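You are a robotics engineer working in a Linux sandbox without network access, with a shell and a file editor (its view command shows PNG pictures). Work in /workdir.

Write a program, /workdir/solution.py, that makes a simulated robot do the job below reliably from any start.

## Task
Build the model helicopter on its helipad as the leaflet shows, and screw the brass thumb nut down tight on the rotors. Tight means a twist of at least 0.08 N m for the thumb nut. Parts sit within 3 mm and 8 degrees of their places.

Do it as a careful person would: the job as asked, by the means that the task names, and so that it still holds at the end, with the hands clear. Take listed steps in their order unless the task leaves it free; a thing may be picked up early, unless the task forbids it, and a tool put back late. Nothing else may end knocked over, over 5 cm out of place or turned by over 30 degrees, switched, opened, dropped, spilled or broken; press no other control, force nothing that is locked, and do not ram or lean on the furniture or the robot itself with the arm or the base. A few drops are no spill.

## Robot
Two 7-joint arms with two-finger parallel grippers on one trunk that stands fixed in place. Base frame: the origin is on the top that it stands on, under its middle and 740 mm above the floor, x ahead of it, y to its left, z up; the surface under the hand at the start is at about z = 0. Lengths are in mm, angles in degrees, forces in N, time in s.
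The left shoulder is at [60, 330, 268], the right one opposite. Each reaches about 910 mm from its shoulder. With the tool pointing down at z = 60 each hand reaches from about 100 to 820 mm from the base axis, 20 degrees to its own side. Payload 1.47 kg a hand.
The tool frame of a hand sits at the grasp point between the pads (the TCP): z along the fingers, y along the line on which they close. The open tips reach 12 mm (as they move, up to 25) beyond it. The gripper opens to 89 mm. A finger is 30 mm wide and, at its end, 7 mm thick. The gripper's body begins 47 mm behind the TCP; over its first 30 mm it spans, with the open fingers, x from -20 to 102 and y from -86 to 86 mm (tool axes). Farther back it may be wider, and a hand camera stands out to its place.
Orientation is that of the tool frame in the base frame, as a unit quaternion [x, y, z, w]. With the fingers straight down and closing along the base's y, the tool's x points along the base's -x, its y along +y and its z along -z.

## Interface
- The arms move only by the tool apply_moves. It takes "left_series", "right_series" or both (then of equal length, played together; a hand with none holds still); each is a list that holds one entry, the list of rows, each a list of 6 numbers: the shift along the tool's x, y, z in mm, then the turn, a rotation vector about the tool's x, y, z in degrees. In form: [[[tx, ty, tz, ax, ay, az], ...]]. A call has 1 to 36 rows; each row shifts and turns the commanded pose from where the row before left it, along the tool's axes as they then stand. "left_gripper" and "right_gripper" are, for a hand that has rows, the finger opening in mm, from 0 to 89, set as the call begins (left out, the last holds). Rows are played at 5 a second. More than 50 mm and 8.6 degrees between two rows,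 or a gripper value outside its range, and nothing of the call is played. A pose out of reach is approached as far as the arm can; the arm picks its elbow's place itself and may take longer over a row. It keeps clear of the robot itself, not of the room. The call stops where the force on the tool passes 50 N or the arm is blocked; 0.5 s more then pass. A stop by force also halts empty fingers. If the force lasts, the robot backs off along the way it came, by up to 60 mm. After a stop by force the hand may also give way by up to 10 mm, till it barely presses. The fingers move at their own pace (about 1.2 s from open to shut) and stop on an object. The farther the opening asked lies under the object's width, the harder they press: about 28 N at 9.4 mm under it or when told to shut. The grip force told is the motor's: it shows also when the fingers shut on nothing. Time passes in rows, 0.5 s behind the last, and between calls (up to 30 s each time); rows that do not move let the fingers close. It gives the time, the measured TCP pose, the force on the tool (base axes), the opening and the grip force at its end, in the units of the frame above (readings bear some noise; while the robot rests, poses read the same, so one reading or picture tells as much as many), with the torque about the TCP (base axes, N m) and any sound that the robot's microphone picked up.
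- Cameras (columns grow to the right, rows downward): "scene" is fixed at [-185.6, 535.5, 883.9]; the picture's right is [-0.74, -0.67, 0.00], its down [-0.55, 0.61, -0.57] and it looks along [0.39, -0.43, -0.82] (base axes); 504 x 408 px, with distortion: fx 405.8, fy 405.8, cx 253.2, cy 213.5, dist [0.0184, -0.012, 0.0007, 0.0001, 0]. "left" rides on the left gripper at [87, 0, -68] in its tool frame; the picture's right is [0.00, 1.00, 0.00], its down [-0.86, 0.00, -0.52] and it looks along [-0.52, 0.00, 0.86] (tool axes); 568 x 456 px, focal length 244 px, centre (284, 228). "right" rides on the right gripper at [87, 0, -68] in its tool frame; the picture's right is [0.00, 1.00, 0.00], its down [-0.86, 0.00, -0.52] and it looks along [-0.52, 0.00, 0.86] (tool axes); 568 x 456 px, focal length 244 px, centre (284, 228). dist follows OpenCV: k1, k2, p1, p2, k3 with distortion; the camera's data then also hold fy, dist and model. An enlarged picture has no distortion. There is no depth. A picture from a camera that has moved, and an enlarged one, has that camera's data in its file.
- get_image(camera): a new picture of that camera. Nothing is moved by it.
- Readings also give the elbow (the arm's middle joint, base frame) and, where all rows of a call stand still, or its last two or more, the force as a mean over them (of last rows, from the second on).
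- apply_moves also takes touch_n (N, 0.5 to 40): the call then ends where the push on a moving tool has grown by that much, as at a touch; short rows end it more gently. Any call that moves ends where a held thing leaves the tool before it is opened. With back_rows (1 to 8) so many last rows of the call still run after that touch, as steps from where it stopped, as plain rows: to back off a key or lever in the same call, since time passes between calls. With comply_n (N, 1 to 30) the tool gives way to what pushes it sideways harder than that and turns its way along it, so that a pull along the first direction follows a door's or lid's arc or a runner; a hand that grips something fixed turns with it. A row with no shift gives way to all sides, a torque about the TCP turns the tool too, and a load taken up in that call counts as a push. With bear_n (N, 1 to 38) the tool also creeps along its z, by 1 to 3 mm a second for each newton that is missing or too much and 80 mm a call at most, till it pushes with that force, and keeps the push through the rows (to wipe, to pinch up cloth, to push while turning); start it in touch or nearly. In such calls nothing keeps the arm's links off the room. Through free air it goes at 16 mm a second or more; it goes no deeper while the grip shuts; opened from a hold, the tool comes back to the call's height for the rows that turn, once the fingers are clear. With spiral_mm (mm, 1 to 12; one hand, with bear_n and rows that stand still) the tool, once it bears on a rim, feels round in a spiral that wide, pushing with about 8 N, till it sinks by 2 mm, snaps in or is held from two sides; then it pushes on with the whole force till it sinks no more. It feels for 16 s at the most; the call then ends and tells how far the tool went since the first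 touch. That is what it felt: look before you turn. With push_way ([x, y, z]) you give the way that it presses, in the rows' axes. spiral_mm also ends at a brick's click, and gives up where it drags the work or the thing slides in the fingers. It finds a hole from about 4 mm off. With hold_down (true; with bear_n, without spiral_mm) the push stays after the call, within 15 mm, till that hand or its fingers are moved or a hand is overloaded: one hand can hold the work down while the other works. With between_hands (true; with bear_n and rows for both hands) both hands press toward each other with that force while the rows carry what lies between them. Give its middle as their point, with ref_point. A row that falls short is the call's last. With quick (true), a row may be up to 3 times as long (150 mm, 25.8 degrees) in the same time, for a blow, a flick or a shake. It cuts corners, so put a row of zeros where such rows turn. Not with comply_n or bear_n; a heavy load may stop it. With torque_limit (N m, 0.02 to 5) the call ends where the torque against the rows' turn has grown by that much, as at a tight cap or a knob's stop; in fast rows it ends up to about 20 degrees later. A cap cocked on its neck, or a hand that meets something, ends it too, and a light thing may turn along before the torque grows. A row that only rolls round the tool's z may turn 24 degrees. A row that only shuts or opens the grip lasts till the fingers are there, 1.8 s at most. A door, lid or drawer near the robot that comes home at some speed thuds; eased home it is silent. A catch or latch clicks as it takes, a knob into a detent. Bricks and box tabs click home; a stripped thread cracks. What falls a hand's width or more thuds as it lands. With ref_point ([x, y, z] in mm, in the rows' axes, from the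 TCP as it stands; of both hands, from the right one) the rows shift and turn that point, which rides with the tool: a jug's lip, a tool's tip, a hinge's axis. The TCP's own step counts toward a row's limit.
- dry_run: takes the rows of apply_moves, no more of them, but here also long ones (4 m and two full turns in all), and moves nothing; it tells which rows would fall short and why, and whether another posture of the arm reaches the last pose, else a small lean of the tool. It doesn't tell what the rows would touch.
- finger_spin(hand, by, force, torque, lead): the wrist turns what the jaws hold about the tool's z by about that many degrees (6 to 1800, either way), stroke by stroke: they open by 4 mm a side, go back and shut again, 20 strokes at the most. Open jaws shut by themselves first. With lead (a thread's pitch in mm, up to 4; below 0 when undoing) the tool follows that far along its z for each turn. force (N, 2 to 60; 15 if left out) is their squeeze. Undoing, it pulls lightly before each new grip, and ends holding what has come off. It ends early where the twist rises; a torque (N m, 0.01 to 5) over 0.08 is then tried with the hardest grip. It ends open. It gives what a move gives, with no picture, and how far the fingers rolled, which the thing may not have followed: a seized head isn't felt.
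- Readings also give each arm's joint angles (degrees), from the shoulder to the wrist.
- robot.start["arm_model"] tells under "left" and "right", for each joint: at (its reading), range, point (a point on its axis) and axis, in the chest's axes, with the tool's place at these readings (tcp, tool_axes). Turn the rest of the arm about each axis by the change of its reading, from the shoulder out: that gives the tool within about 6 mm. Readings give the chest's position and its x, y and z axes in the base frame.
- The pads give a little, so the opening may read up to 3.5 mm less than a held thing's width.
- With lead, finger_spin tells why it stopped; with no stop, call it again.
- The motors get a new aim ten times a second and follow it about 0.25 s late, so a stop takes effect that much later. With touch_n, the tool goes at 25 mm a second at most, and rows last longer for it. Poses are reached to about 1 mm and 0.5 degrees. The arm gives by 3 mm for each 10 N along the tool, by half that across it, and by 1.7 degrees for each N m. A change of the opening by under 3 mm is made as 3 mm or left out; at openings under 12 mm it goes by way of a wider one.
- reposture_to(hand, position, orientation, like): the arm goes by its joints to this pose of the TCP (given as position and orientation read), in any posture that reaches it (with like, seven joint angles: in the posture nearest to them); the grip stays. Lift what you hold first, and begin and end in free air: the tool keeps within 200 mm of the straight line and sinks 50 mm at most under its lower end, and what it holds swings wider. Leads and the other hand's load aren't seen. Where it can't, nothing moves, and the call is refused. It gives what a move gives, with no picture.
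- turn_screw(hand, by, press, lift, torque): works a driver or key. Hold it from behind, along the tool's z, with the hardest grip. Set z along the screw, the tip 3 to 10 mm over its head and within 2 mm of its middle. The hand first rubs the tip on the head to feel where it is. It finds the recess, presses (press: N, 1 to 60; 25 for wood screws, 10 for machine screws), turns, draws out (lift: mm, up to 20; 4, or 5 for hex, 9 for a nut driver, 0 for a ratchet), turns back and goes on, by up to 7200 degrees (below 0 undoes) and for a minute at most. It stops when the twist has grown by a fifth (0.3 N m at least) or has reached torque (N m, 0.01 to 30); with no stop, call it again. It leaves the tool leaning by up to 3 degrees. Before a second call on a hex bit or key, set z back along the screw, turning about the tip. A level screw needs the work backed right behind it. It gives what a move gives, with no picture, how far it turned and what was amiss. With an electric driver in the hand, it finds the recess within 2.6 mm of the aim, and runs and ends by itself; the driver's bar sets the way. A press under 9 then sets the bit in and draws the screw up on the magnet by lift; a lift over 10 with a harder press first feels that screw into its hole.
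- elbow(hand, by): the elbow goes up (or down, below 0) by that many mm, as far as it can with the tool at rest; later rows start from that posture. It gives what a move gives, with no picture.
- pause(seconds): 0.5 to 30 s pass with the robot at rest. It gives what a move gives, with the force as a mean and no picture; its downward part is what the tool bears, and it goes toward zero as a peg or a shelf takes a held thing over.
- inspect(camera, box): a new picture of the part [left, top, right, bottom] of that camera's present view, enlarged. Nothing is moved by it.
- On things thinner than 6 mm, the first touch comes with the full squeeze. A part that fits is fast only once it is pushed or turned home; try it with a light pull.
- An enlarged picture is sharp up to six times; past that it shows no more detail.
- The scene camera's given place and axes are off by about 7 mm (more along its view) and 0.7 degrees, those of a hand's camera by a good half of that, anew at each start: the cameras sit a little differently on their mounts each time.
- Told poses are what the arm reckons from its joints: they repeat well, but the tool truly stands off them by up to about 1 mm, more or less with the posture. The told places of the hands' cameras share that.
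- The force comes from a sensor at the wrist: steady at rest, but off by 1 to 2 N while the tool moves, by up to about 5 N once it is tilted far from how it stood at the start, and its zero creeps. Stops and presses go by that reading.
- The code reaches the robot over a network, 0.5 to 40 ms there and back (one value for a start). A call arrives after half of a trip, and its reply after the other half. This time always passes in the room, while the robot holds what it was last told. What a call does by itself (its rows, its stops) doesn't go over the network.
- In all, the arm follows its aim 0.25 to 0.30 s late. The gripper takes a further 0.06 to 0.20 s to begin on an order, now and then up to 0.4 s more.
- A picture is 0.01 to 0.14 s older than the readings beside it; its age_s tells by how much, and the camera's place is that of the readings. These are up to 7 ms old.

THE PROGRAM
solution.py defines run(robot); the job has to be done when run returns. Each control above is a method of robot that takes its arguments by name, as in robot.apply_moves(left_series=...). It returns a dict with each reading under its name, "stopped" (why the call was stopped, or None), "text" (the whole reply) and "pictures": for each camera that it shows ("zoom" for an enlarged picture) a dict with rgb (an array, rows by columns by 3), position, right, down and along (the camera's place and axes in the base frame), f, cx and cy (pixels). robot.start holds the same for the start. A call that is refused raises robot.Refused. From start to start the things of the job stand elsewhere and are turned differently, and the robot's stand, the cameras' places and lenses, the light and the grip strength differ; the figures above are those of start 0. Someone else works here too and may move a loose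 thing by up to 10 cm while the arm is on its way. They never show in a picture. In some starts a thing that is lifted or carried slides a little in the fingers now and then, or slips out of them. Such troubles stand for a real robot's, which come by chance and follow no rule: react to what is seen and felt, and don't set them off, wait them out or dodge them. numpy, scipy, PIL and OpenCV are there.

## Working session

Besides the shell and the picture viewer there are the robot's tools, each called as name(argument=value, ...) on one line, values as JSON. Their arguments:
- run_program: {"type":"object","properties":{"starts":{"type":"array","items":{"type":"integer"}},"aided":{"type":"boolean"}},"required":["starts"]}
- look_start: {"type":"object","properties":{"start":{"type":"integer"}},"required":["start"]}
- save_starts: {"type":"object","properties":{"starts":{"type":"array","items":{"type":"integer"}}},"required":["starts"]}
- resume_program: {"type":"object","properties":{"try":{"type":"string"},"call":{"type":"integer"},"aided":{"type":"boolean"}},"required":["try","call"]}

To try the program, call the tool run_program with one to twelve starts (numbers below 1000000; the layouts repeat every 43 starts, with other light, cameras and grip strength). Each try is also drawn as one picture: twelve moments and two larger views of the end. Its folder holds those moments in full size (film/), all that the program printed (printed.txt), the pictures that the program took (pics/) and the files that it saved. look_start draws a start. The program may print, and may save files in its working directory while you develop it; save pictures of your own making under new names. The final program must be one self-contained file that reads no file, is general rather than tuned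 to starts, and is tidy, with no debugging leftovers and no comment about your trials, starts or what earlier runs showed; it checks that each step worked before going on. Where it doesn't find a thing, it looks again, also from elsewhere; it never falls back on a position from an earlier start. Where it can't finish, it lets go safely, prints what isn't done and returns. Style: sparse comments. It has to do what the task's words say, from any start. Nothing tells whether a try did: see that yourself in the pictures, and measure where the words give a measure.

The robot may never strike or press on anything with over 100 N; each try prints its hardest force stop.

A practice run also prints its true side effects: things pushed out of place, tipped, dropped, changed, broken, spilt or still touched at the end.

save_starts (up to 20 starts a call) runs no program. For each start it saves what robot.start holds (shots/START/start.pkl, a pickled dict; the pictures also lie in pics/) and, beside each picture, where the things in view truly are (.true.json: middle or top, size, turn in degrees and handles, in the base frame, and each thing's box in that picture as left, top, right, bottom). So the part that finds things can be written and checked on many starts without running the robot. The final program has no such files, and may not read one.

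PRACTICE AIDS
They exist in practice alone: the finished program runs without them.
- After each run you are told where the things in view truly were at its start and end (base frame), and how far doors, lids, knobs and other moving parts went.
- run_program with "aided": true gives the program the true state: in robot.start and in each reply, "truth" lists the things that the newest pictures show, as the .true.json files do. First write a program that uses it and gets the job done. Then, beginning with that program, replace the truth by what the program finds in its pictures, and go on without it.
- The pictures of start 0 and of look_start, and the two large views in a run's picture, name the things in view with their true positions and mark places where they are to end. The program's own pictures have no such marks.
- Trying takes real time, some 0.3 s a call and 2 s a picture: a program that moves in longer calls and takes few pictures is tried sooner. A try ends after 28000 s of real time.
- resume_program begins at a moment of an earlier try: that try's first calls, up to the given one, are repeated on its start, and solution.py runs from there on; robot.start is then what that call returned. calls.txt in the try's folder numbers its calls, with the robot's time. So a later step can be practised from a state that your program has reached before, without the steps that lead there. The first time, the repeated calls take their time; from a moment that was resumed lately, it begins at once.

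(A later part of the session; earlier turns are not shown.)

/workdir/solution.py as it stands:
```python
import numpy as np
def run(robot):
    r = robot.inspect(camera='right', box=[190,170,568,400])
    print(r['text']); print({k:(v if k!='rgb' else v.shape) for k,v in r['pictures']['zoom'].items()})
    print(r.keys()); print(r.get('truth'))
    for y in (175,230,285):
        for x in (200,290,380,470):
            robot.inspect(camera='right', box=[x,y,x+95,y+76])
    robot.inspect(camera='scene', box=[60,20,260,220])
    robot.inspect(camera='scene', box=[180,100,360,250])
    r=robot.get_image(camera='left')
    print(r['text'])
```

View /workdir/runs/003_start0/film.png

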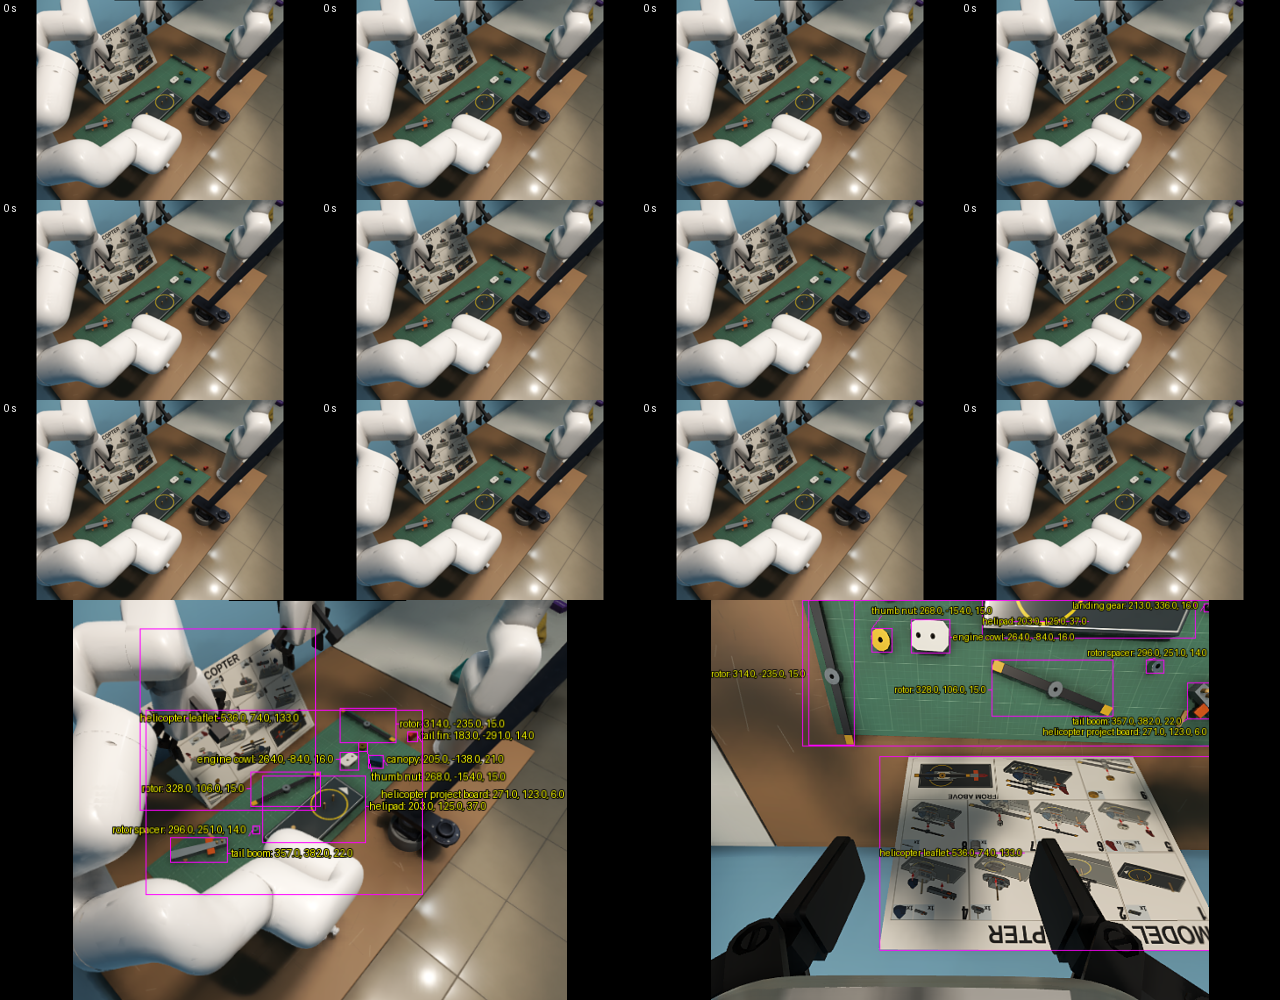

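```bash
cd /workdir; mkdir -p tmp; cat > mont.py <<'EOF'
import sys, cv2, numpy as np
def mont(files, out, cols=3, rot=False, scale=1.0, label=True):
    ims=[]
    for f in files:
        im=cv2.imread(f) if isinstance(f,str) else f
        if rot: im=cv2.rotate(im,cv2.ROTATE_180)
        if scale!=1: im=cv2.resize(im,None,fx=scale,fy=scale,interpolation=cv2.INTER_AREA if scale<1 else cv2.INTER_CUBIC)
        if label and isinstance(f,str):
            im=im.copy(); cv2.putText(im,'/'.join(f.split('/')[-3::2]),(3,14),0,0.45,(0,255,255),1)
        ims.append(im)
    h=max(i.shape[0] for i in ims); w=max(i.shape[1] for i in ims)
    rows=(len(ims)+cols-1)//cols
    M=np.zeros((rows*h,cols*w,3),np.uint8)
    for k,i in enumerate(ims): M[k//cols*h:k//cols*h+i.shape[0],k%cols*w:k%cols*w+i.shape[1]]=i
    cv2.imwrite(out,M)
if __name__=='__main__':
    import argparse
    p=argparse.ArgumentParser(); p.add_argument('out'); p.add_argument('files',nargs='+'); p.add_argument('-c',type=int,default=3); p.add_argument('-r',action='store_true'); p.add_argument('-s',type=float,default=1)
    a=p.parse_args(); mont(a.files,a.out,a.c,a.r,a.s)
EOF
python3 mont.py tmp/a.png runs/003_start0/pics/00[2-9]_zoom.png -r -c 3
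```

```text
(no output)
```

View /workdir/tmp/a.png

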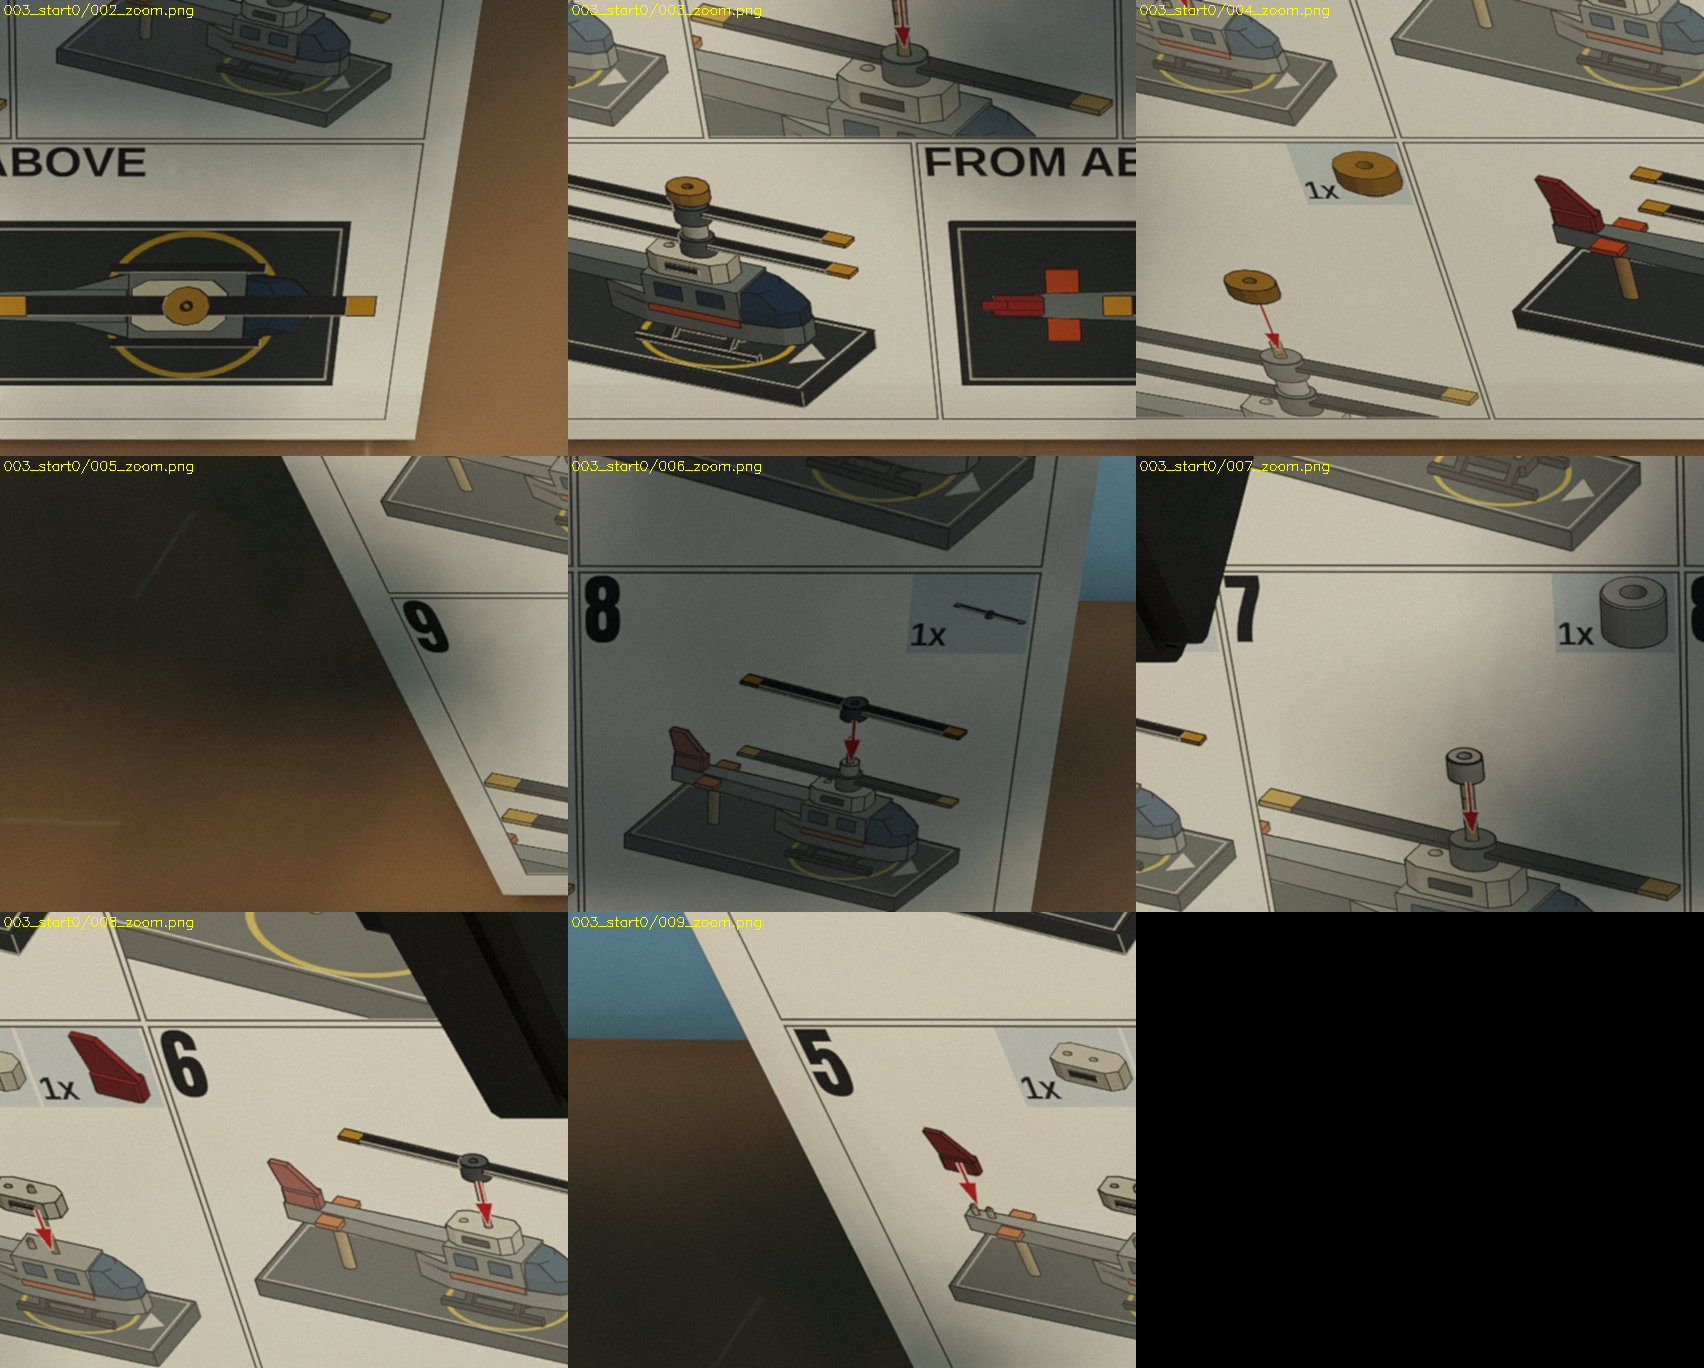

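```bash
cd /workdir; cat > lib0.py <<'EOF'
import numpy as np, cv2, pickle
from scipy.spatial.transform import Rotation as Rot
def Rz(a): return Rot.from_euler('z',a,degrees=True).as_matrix()
def Ry(a): return Rot.from_euler('y',a,degrees=True).as_matrix()
def Rx(a): return Rot.from_euler('x',a,degrees=True).as_matrix()
DOWN=np.diag([-1.,1,-1])
CAM=np.array([87.,0,-68])
class Bot:
    def __init__(s,robot):
        s.r=robot; s.st=dict(robot.start); s.pics=[]
    def upd(s,r):
        s.st.update(r); return r
    def pose(s,h):
        return np.array(s.st[h+'_position'],float), Rot.from_quat(s.st[h+'_orientation']).as_matrix()
    def rows(s,p0,R0,p,R,step=45,ang=8):
        rv=Rot.from_matrix(R0.T@R).as_rotvec()
        n=int(max(1,np.ceil(np.linalg.norm(p-p0)/step),np.ceil(np.degrees(np.linalg.norm(rv))/ang)))
        out=[]; Rc=R0
        for i in range(n):
            out.append([float(x) for x in list(Rc.T@((p-p0)/n))+list(np.degrees(rv/n))])
            Rc=Rc@Rot.from_rotvec(rv/n).as_matrix()
        return out
    def go(s,h,p,R=None,grip=None,step=45,ang=8,**kw):
        p0,R0=s.pose(h); p=np.array(p,float)
        if R is None: R=R0
        rows=s.rows(p0,R0,p,R,step,ang)
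        while rows:
            a={h+'_series':[rows[:36]]}; rows=rows[36:]
            if grip is not None: a[h+'_gripper']=grip
            r=s.upd(s.r.apply_moves(**a,**kw))
        p1,R1=s.pose(h)
        print('go',h,np.round(p,1),'err',np.round(p1-p,1),np.round(np.degrees(Rot.from_matrix(R1@R.T).as_rotvec()),1),r['stopped'],s.st[h+'_joint angles'], list(r.get('pictures',{})))
        return r
    def zoom(s,h,pt,w):
        p,R=s.pose(h); c=p+R@CAM
        right=R@[0,1,0]; down=R@[-.8554,0,-.518]; al=R@[-.518,0,.8554]
        d=np.array(pt)-c; z=d@al; u=284+244.3*(d@right)/z; v=228+244.3*(d@down)/z
        hw=max(47.4,244.3*w/z/2); hh=hw*456/568
        u=np.clip(u,hw,568-hw); v=np.clip(v,hh,456-hh)
        r=s.r.inspect(camera=h,box=[int(round(x)) for x in (u-hw,v-hh,u+hw,v+hh)])
        return r['pictures']['zoom']
def truth(robot):
    d={}
    for t in robot.start['truth']:
        n=t['name']
        if n in d: n+='2'
        d[n]=t
    return d
EOF
cat > t1.py <<'EOF'
def run(robot):
    b=Bot(robot); T=truth(robot)
    r=b.go('left',[300,450,330])
    print(r['text'])
    L=np.array(T['helicopter leaflet']['centre'])
    R=Ry(-22)@DOWN
    al=R@[-.518,0,.8554]; print(al)
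    for dy in (100,-100):
        c=L+[-25,dy,0]-al*330+[0,0,-40]
        b.go('right',c-R@CAM,R)
        robot.get_image(camera='right')
        for dz in (60,-10,-85):
            for ddy in (50,-50):
                b.zoom('right',L+[-20+dz*0.55,dy+ddy,dz-5],125)
EOF
cat lib0.py t1.py > solution.py
```

```text
(no output)
```

run_program(starts=[0], aided=true)

```text
start 0: the program ran to its end; ended at 6 s after 17 calls; force stops 0; side effects: none; picture: runs/004_start0/film.png
truly, at the start (base frame, mm): helipad middle [203.0, 125.0, 37.0], turned -91.0 degrees; landing gear middle [213.0, 336.0, 16.0], turned 76.0 degrees; cabin middle [189.0, 463.0, 63.0], turned 128.0 degrees; canopy middle [205.0, -138.0, 21.0], turned -66.0 degrees; tail boom middle [357.0, 382.0, 22.0], turned 59.0 degrees; tail fin middle [183.0, -291.0, 14.0], turned 79.0 degrees; engine cowl middle [264.0, -84.0, 16.0], turned 87.0 degrees; rotor middle [328.0, 106.0, 15.0], turned -108.0 degrees; rotor middle [314.0, -235.0, 15.0], turned 0.0 degrees; rotor spacer middle [296.0, 251.0, 14.0], turned 71.0 degrees; thumb nut middle [268.0, -154.0, 15.0], turned 39.0 degrees; helicopter leaflet middle [536.0, 74.0, 133.0], turned -89.0 degrees; helicopter project board middle [271.0, 123.0, 6.0], turned -91.0 degrees
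truly, at the end (base frame, mm): helipad middle [203.0, 125.0, 37.0], turned -91.0 degrees; landing gear middle [213.0, 336.0, 16.0], turned 76.0 degrees; cabin middle [189.0, 463.0, 63.0], turned 128.0 degrees; canopy middle [205.0, -138.0, 21.0], turned -66.0 degrees; tail boom middle [357.0, 382.0, 22.0], turned 59.0 degrees; tail fin middle [183.0, -291.0, 14.0], turned 79.0 degrees; engine cowl middle [264.0, -84.0, 16.0], turned 87.0 degrees; rotor middle [328.0, 106.0, 15.0], turned -108.0 degrees; rotor middle [314.0, -235.0, 15.0], turned 0.0 degrees; rotor spacer middle [296.0, 251.0, 14.0], turned 71.0 degrees; thumb nut middle [268.0, -154.0, 15.0], turned 39.0 degrees; helicopter leaflet middle [536.0, 74.0, 133.0], turned -89.0 degrees; helicopter project board middle [271.0, 123.0, 6.0], turned -91.0 degrees
go left [300. 450. 330.] err [-0.7  0.6  0. ] [-0.1 -0.2  0. ] None [60.9, -75.3, -38.7, 130.1, -41.4, 114.1, -150.8] []
clock: 1.4
left_position: [299.3, 450.6, 330.0]
left_orientation: [0.0, 1.0, -0.003, 0.002]
left_ft_force: [0.0, 0.1, -0.2]
left_ft_torque: [0.0, 0.01, 0.0]
left_gripper_width: 88.8
left_finger_force: 0.0
left_joint angles: [60.9, -75.3, -38.7, 130.1, -41.4, 114.1, -150.8]
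left_elbow: [-44.0, 585.1, 381.8]
right_position: [389.0, -46.9, 326.0]
right_orientation: [0.0, 1.0, 0.0, 0.0]
right_ft_force: [0.0, -0.1, 0.0]
right_ft_torque: [0.02, -0.01, -0.01]
right_gripper_width: 88.8
right_finger_force: 0.0
right_joint angles: [36.4, -8.9, 3.9, 110.4, 0.6, 78.4, -139.8]
right_elbow: [63.0, -323.1, 566.0]
left joints allow a turn about the tool's z of: [60.0, -360.0]
chest position: [-0.2, -0.1, 268.0]
chest axes: [[1.0, 0.0001, 0.0], [-0.0001, 1.0, 0.0], [0.0, 0.0, 1.0]]
[ 0.80071972  0.         -0.59906685]
go right [352.9 174.  260.2] err [ 0.7 -0.8  0.8] [ 0. -0.  0.] None [50.5, 14.5, 18.4, 97.9, -28.2, 62.6, -100.1] []
go right [352.9 -26.  260.2] err [-0.6  1.2 -0.8] [ 0. -0.  0.] None [42.3, -20.1, 10.6, 136.7, -17.8, 50.9, -117.5] []
```

```bash
cd /workdir; ls runs/004_start0/pics/*.png; cd runs/004_start0/pics; python3 ../../../mont.py ../../../tmp/a.png $(ls *_zoom.png | head -6) -r -c 2;  python3 ../../../mont.py ../../../tmp/b.png $(ls *_zoom.png | tail -6) -r -c 2
```

```text
runs/004_start0/pics/000_left.png
runs/004_start0/pics/000_right.png
runs/004_start0/pics/000_scene.png
runs/004_start0/pics/003_right.png
runs/004_start0/pics/004_zoom.png
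runs/004_start0/pics/005_zoom.png
runs/004_start0/pics/006_zoom.png
runs/004_start0/pics/007_zoom.png
runs/004_start0/pics/008_zoom.png
runs/004_start0/pics/009_zoom.png
runs/004_start0/pics/012_right.png
runs/004_start0/pics/013_zoom.png
runs/004_start0/pics/014_zoom.png
runs/004_start0/pics/015_zoom.png
runs/004_start0/pics/016_zoom.png
runs/004_start0/pics/017_zoom.png
runs/004_start0/pics/018_zoom.png
```

View /workdir/tmp/a.png

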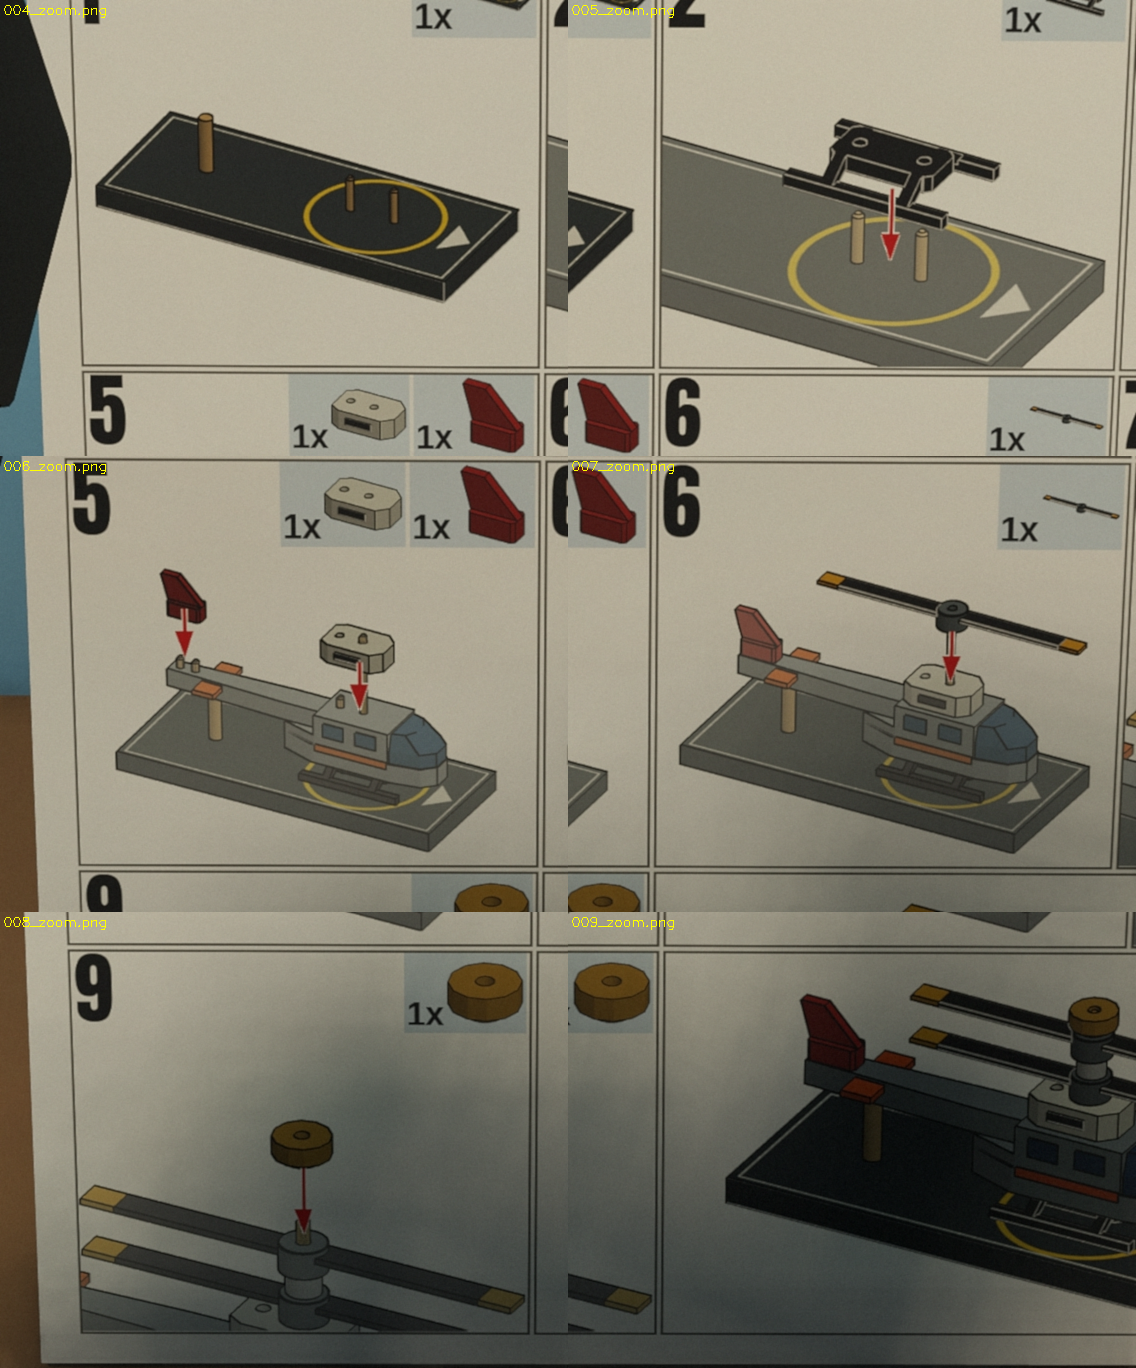

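View /workdir/tmp/b.png

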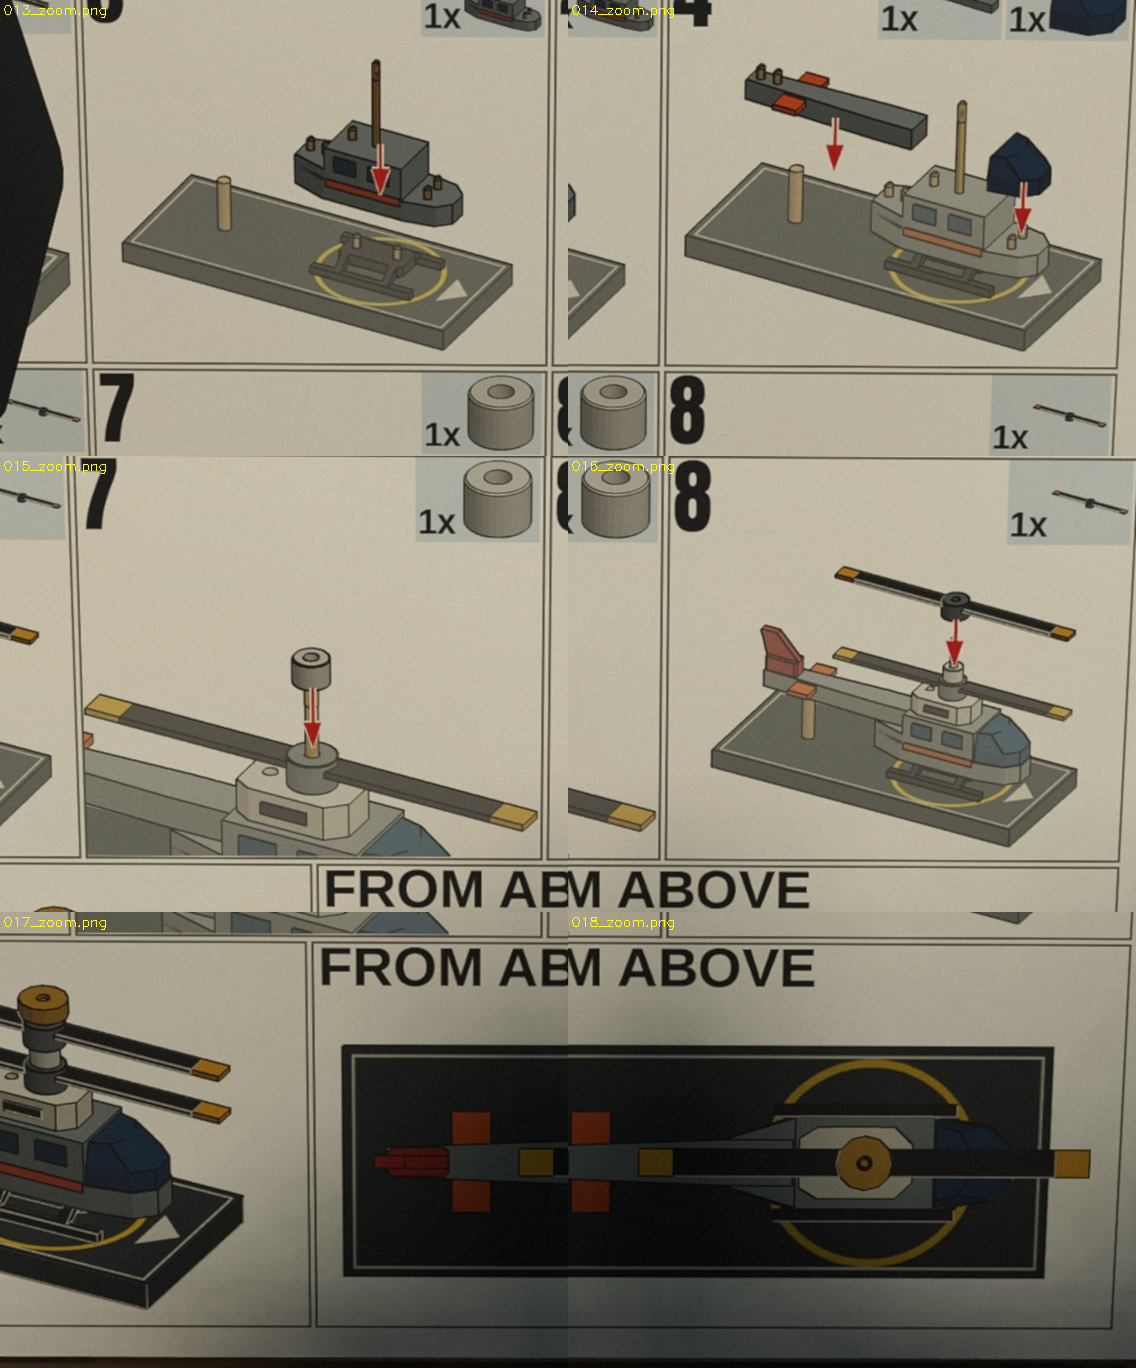

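```bash
cd /workdir; python3 mont.py tmp/a.png $(for i in 1 2 3 4 5 6 7 8 9 10 11 0; do echo shots/$i/pics/000_scene.png; done) -c 4 -s 0.9;  python3 mont.py tmp/b.png $(for i in 1 2 3 4 5 6 7 8 9 10 11 0; do echo shots/$i/pics/000_right.png; done) -c 4 -r -s 0.8
python3 - <<'EOF'
import pickle
for s in range(12):
    d=pickle.load(open(f'/workdir/shots/{s}/start.pkl','rb'))
    print(s,d['left_position'],d['right_position'],d['left_joint angles'],d['right_joint angles'],d['chest position'],d['scene']['position'],d['scene']['f'],d['left']['f'],d['right']['f'],d['left']['rgb'].shape, d['left']['cx'])
EOF
```

```text
Traceback (most recent call last):
  File "<stdin>", line 4, in <module>
KeyError: 'scene'
```

View /workdir/tmp/a.png

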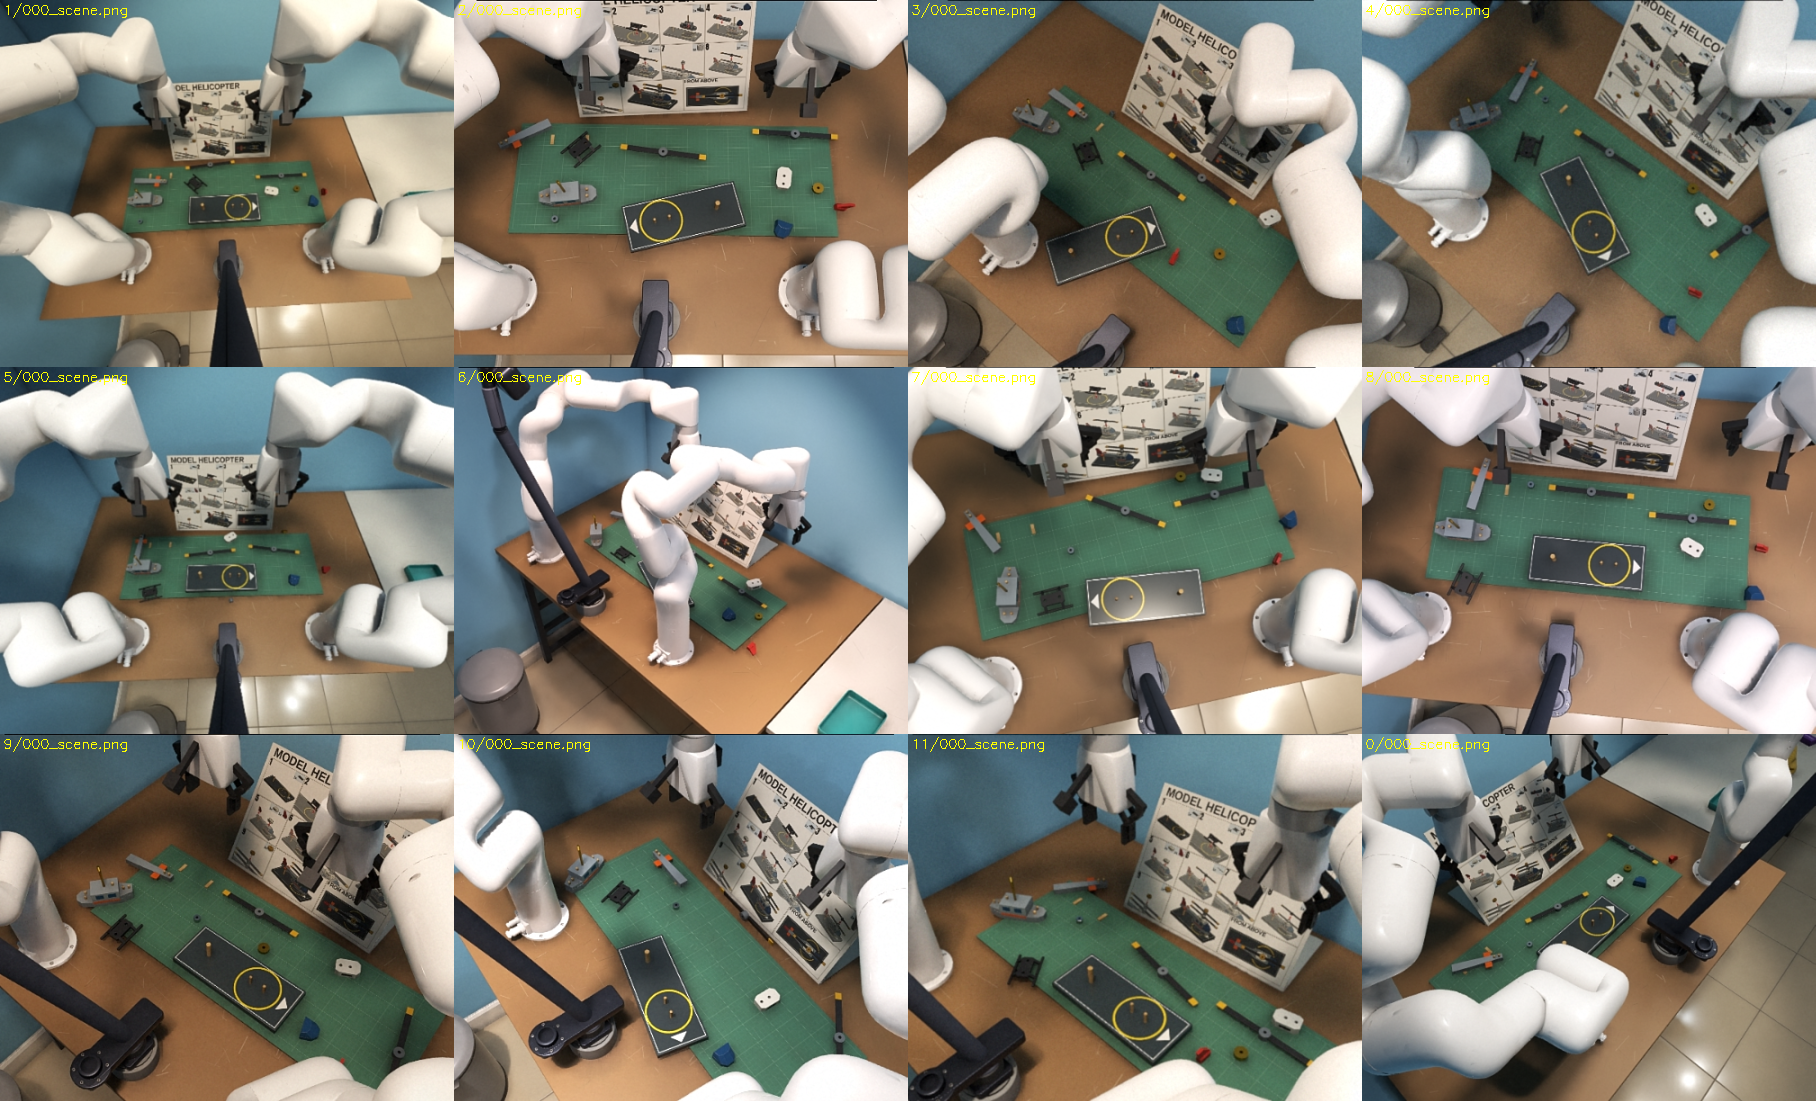

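View /workdir/tmp/b.png

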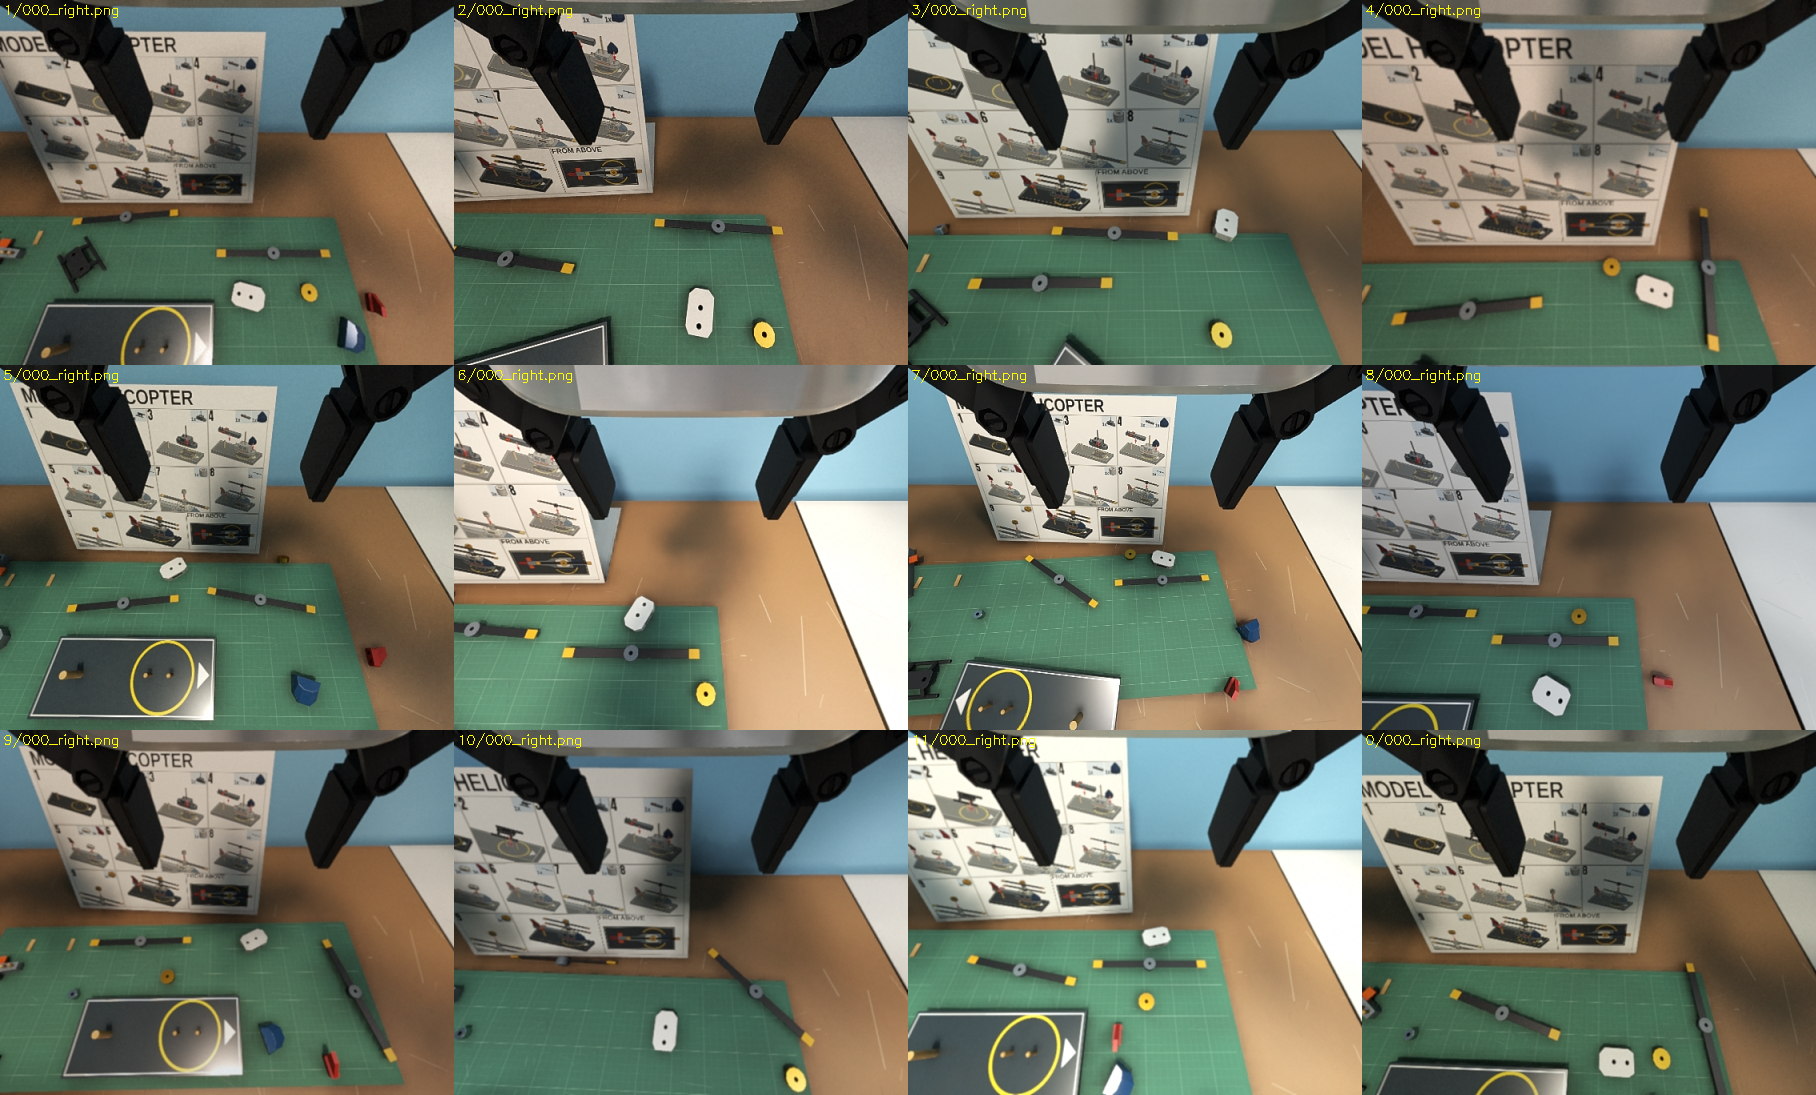

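```bash
cd /workdir; python3 - <<'EOF'
import pickle
for s in range(12):
    d=pickle.load(open(f'/workdir/shots/{s}/start.pkl','rb')); P=d['pictures']
    print(s,d['left_position'],d['right_position'],d['left_joint angles'],d['right_joint angles'],d['chest position'],P['scene']['position'],P['scene']['f'],P['left']['f'],P['right']['f'],P['left']['rgb'].shape, P['left']['cx'], d['arm_model']['left']['point'][0], d['left_orientation'])
EOF
cat > t1.py <<'EOF'
def run(robot):
    b=Bot(robot); T=truth(robot)
    log=[]
    def view(h,pt,yaw,pitch,dist,items):
        R=Rz(yaw)@Ry(pitch)@DOWN
        al=R@[-.518,0,.8554]
        c=np.array(pt,float)-al*dist
        b.go(h,c-R@CAM,R)
        b.upd(robot.pause(seconds=0.5))
        p=robot.get_image(camera=h)['pictures'][h]
        log.append(('full',h,b.pose(h),p))
        for n,w in items:
            log.append((n,h,b.pose(h),b.zoom(h,T[n]['centre'],w)))
    c=lambda n:np.array(T[n]['centre'])
    LI=[('cabin',190),('tail boom',160),('landing gear',110),('rotor spacer',50)]
    for yaw,pitch in ((0,31),(0,-5),(90,0),(180,10),(-40,0)):
        view('left',[300,230,20],yaw,pitch,330,LI)
    view('left',[300,330,20],0,10,380,[])
    RI=[('canopy',70),('tail fin',60),('engine cowl',80),('thumb nut',50),('rotor2',240)]
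    for yaw,pitch in ((0,31),(0,-5),(-40,0),(90,0),(180,10)):
        view('right',[280,-290,20],yaw,pitch,270,RI)
    pickle.dump((T,log),open('log.pkl','wb'))
EOF
cat lib0.py t1.py > solution.py
```

```text
0 [366.1, 283.6, 313.5] [389.0, -46.9, 326.1] [78.4, -55.4, -43.4, 130.2, -34.5, 95.1, -133.5] [36.4, -8.9, 3.9, 110.4, 0.6, 78.4, -139.8] [-0.2, -0.1, 268.0] [-185.6  535.5  883.9] 405.8 244.3 244.3 (456, 568, 3) 284.0 [60.0, 330.0, 0.0] [0.0, 1.0, -0.002, 0.0]
1 [429.2, 172.9, 256.2] [362.2, -148.6, 328.4] [38.8, -14.6, -14.4, 126.9, -3.9, 67.3, -153.6] [60.8, -27.4, -23.3, 124.1, -10.6, 81.4, -138.5] [0.0, 0.2, 268.1] [-93.6  -2.8 780.5] 241.0 244.3 244.3 (456, 568, 3) 284.0 [60.0, 330.0, 0.0] [0.0, 1.0, 0.0, 0.0]
2 [448.4, 115.4, 256.8] [422.2, -268.7, 263.1] [26.8, -5.8, 2.1, 118.7, 0.2, 67.2, -151.2] [87.2, -50.1, -57.1, 128.9, -40.3, 85.5, -133.9] [0.0, -0.2, 267.9] [ -69.   -35.8 1072. ] 528.9 244.3 244.3 (456, 568, 3) 284.0 [60.0, 330.0, 0.0] [0.0, 1.0, 0.0, -0.001]
3 [82.5, 622.5, 351.5] [461.5, 33.6, 267.7] [-87.1, -35.6, 1.1, 128.3, 0.6, 87.4, 93.7] [36.7, 12.7, 6.1, 94.6, -1.4, 72.8, -136.9] [0.0, 0.0, 268.0] [-7.000e-01 -8.970e+01  1.033e+03] 501.3 244.3 244.3 (456, 568, 3) 284.0 [60.0, 330.0, 0.0] [0.0, 1.0, -0.001, 0.0]
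4 [456.9, 468.2, 264.1] [509.9, -4.8, 282.9] [-41.9, -11.5, 21.0, 122.4, 4.4, 68.4, 157.1] [15.4, 16.7, 24.5, 88.3, -7.1, 76.6, -139.3] [-0.0, 0.0, 268.1] [  27.4 -106.  1064.3] 525.9 244.3 244.3 (456, 568, 3) 284.0 [60.0, 330.0, 0.0] [0.0, 1.0, 0.0, 0.0]
5 [343.5, 189.4, 336.2] [368.0, -134.0, 330.7] [52.4, -33.9, -18.8, 127.8, -10.4, 84.7, -142.3] [61.5, -24.5, -23.2, 121.7, -9.5, 81.1, -138.3] [0.1, -0.1, 268.0] [-90.6  -2.3 783.2] 245.4 244.3 244.3 (456, 568, 3) 284.0 [60.0, 330.0, 0.0] [-0.002, 1.0, 0.0, 0.0]
6 [462.8, 3.5, 328.3] [460.7, -411.6, 282.7] [28.2, 8.1, 11.9, 90.9, -1.7, 81.2, -139.7] [-62.1, -19.5, 44.2, 121.6, 14.1, 73.1, 156.3] [-0.2, -0.3, 267.9] [ -631.4 -1023.1  1252.5] 562.1 244.3 244.3 (456, 568, 3) 284.0 [60.0, 330.0, 0.0] [0.0, 1.0, 0.0, 0.0]
7 [381.2, 89.3, 347.5] [334.0, -204.6, 352.8] [48.0, -15.1, -9.5, 112.8, -2.5, 82.1, -140.9] [61.7, -39.0, -24.7, 126.5, -15.2, 89.8, -137.9] [0.1, -0.0, 268.0] [ -37.8   42.1 1051. ] 505.7 244.3 244.3 (456, 568, 3) 284.0 [60.0, 330.0, 0.0] [0.0, 1.0, -0.001, 0.0]
8 [378.7, 98.2, 308.7] [408.1, -332.5, 307.9] [37.7, -16.5, -1.4, 120.6, -0.5, 75.9, -143.6] [61.0, -40.6, -44.7, 126.7, -27.3, 85.2, -153.5] [-0.0, 0.1, 267.9] [  45.9  -53.9 1052.1] 498.2 244.3 244.3 (456, 568, 3) 284.0 [60.0, 330.0, 0.0] [0.001, 1.0, 0.001, 0.0]
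9 [375.9, 108.9, 338.3] [353.0, -169.5, 325.9] [50.1, -18.5, -12.7, 117.0, -3.9, 81.2, -141.2] [61.8, -31.9, -24.8, 127.0, -12.9, 82.6, -138.0] [-0.0, 0.1, 267.9] [-164.3 -371.2  935.2] 562.1 244.3 244.3 (456, 568, 3) 284.0 [60.0, 330.0, 0.0] [-0.001, 1.0, 0.0, -0.001]
10 [363.2, 146.9, 319.6] [425.0, -182.4, 306.7] [61.4, -27.1, -23.9, 125.2, -10.9, 80.0, -138.2] [83.1, -28.3, -49.3, 120.1, -21.5, 79.9, -138.6] [0.0, -0.0, 267.9] [-106.8 -444.6  982.4] 562.1 244.3 244.3 (456, 568, 3) 284.0 [60.0, 330.0, 0.0] [0.0, 1.0, 0.0, 0.0]
11 [382.6, 84.8, 309.3] [385.9, -256.1, 311.2] [47.8, -14.6, -9.2, 118.5, -2.4, 75.9, -140.6] [73.4, -43.5, -42.6, 128.3, -28.0, 87.0, -138.7] [0.1, 0.0, 267.9] [-159.9 -494.   784.6] 562.1 244.3 244.3 (456, 568, 3) 284.0 [60.0, 330.0, 0.0] [-0.001, 1.0, 0.0, 0.0]
```

run_program(starts=[1], aided=true)

```text
start 1: the program ran to its end; ended at 40 s after 78 calls; force stops 0; side effects: none; picture: runs/005_start1/film.png
truly, at the start (base frame, mm): helipad middle [217.0, 5.0, 37.0], turned -90.0 degrees; landing gear middle [334.0, 117.0, 16.0], turned -136.0 degrees; cabin middle [265.0, 307.0, 63.0], turned -90.0 degrees; canopy middle [228.0, -342.0, 21.0], turned -113.0 degrees; tail boom middle [352.0, 297.0, 20.0], turned 86.0 degrees; tail fin middle [270.0, -395.0, 17.0], turned -12.0 degrees; engine cowl middle [281.0, -185.0, 16.0], turned -104.0 degrees; rotor middle [420.0, 55.0, 15.0], turned -84.0 degrees; rotor middle [350.0, -235.0, 15.0], turned -90.0 degrees; rotor spacer middle [183.0, 319.0, 14.0], turned 176.0 degrees; thumb nut middle [287.0, -287.0, 15.0], turned 158.0 degrees; helicopter leaflet middle [555.0, 5.0, 133.0], turned -90.0 degrees; helicopter project board middle [285.0, 5.0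, 6.0], turned -90.0 degrees
truly, at the end (base frame, mm): helipad middle [217.0, 5.0, 37.0], turned -90.0 degrees; landing gear middle [334.0, 117.0, 16.0], turned -136.0 degrees; cabin middle [265.0, 307.0, 63.0], turned -90.0 degrees; canopy middle [228.0, -342.0, 21.0], turned -113.0 degrees; tail boom middle [352.0, 297.0, 20.0], turned 86.0 degrees; tail fin middle [270.0, -395.0, 17.0], turned -12.0 degrees; engine cowl middle [281.0, -185.0, 16.0], turned -104.0 degrees; rotor middle [420.0, 55.0, 15.0], turned -84.0 degrees; rotor middle [350.0, -235.0, 15.0], turned -90.0 degrees; rotor spacer middle [183.0, 319.0, 14.0], turned 176.0 degrees; thumb nut middle [287.0, -287.0, 15.0], turned 158.0 degrees; helicopter project board middle [285.0, 5.0, 6.0], turned -90.0 degrees; helicopter leaflet middle [555.0, 5.0, 133.0], turned -90.0 degrees
go left [338.4 230.  246.9] err [-0.4 -0.2  0.6] [0.  0.1 0. ] None [36.2, -9.4, -21.1, 122.8, 5.0, 96.0, -164.6] []
go left [197.7 230.  226.2] err [ 0.6  0.6 -1.4] [ 0.2 -0.5  0.4] None [37.4, -74.5, 2.3, 166.1, -1.3, 84.2, -141.5] []
go left [300.  146.1 234.3] err [-0.4 -0.6  0.1] [-0.1  0.1  0. ] None [8.4, -37.5, 24.6, 145.8, 15.7, 69.9, -67.3] []
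go left [345.5 230.  245.6] err [ 0.2 -0.1  0.8] [0.2 0.  0. ] None [-17.4, -51.1, 31.6, 151.2, 25.0, 66.6, -2.4] []
go left [235.7 284.  234.3] err [-0.3 -0.6 -1.1] [-0.3 -0.1  0.5] None [-49.0, -86.3, 34.3, 157.2, 35.9, 105.1, 104.7] []
go left [236.5 330.  292.2] err [0.4 0.2 1.4] [ 0.2 -0.4  0.1] None [-59.4, -68.8, 31.4, 143.1, 22.9, 107.8, 137.5] []
go right [ 318.6 -290.   186.9] err [-0.3  1.   0.4] [ 0.2 -0.  -0.1] None [55.8, -16.6, -47.0, 135.1, -5.0, 87.0, -165.0] []
go right [ 213.1 -290.   177.7] err [21.9 -0.8  1.8] [-0.2  7.3 -0. ] None [39.9, -68.1, -23.8, 167.8, -21.3, 81.3, -145.3] []
go right [ 239.5 -256.   183. ] err [ 0.1  0.1 -0.1] [-0.3 -0.2 -0.2] None [34.0, -62.3, -9.9, 168.1, -9.6, 74.0, -107.7] []
go right [ 280.  -342.9  183. ] err [-7.9 14.5  0.9] [  0.    0.3 -20.7] None [95.7, -115.7, -44.7, 156.2, -56.7, 130.9, -175.4] []
go right [ 303.8 -290.   189.7] err [-31.7 -36.7  -4.5] [   8.9    6.5 -109.7] None [96.4, -114.8, -44.6, 156.0, -56.4, 130.8, -175.5] []
```

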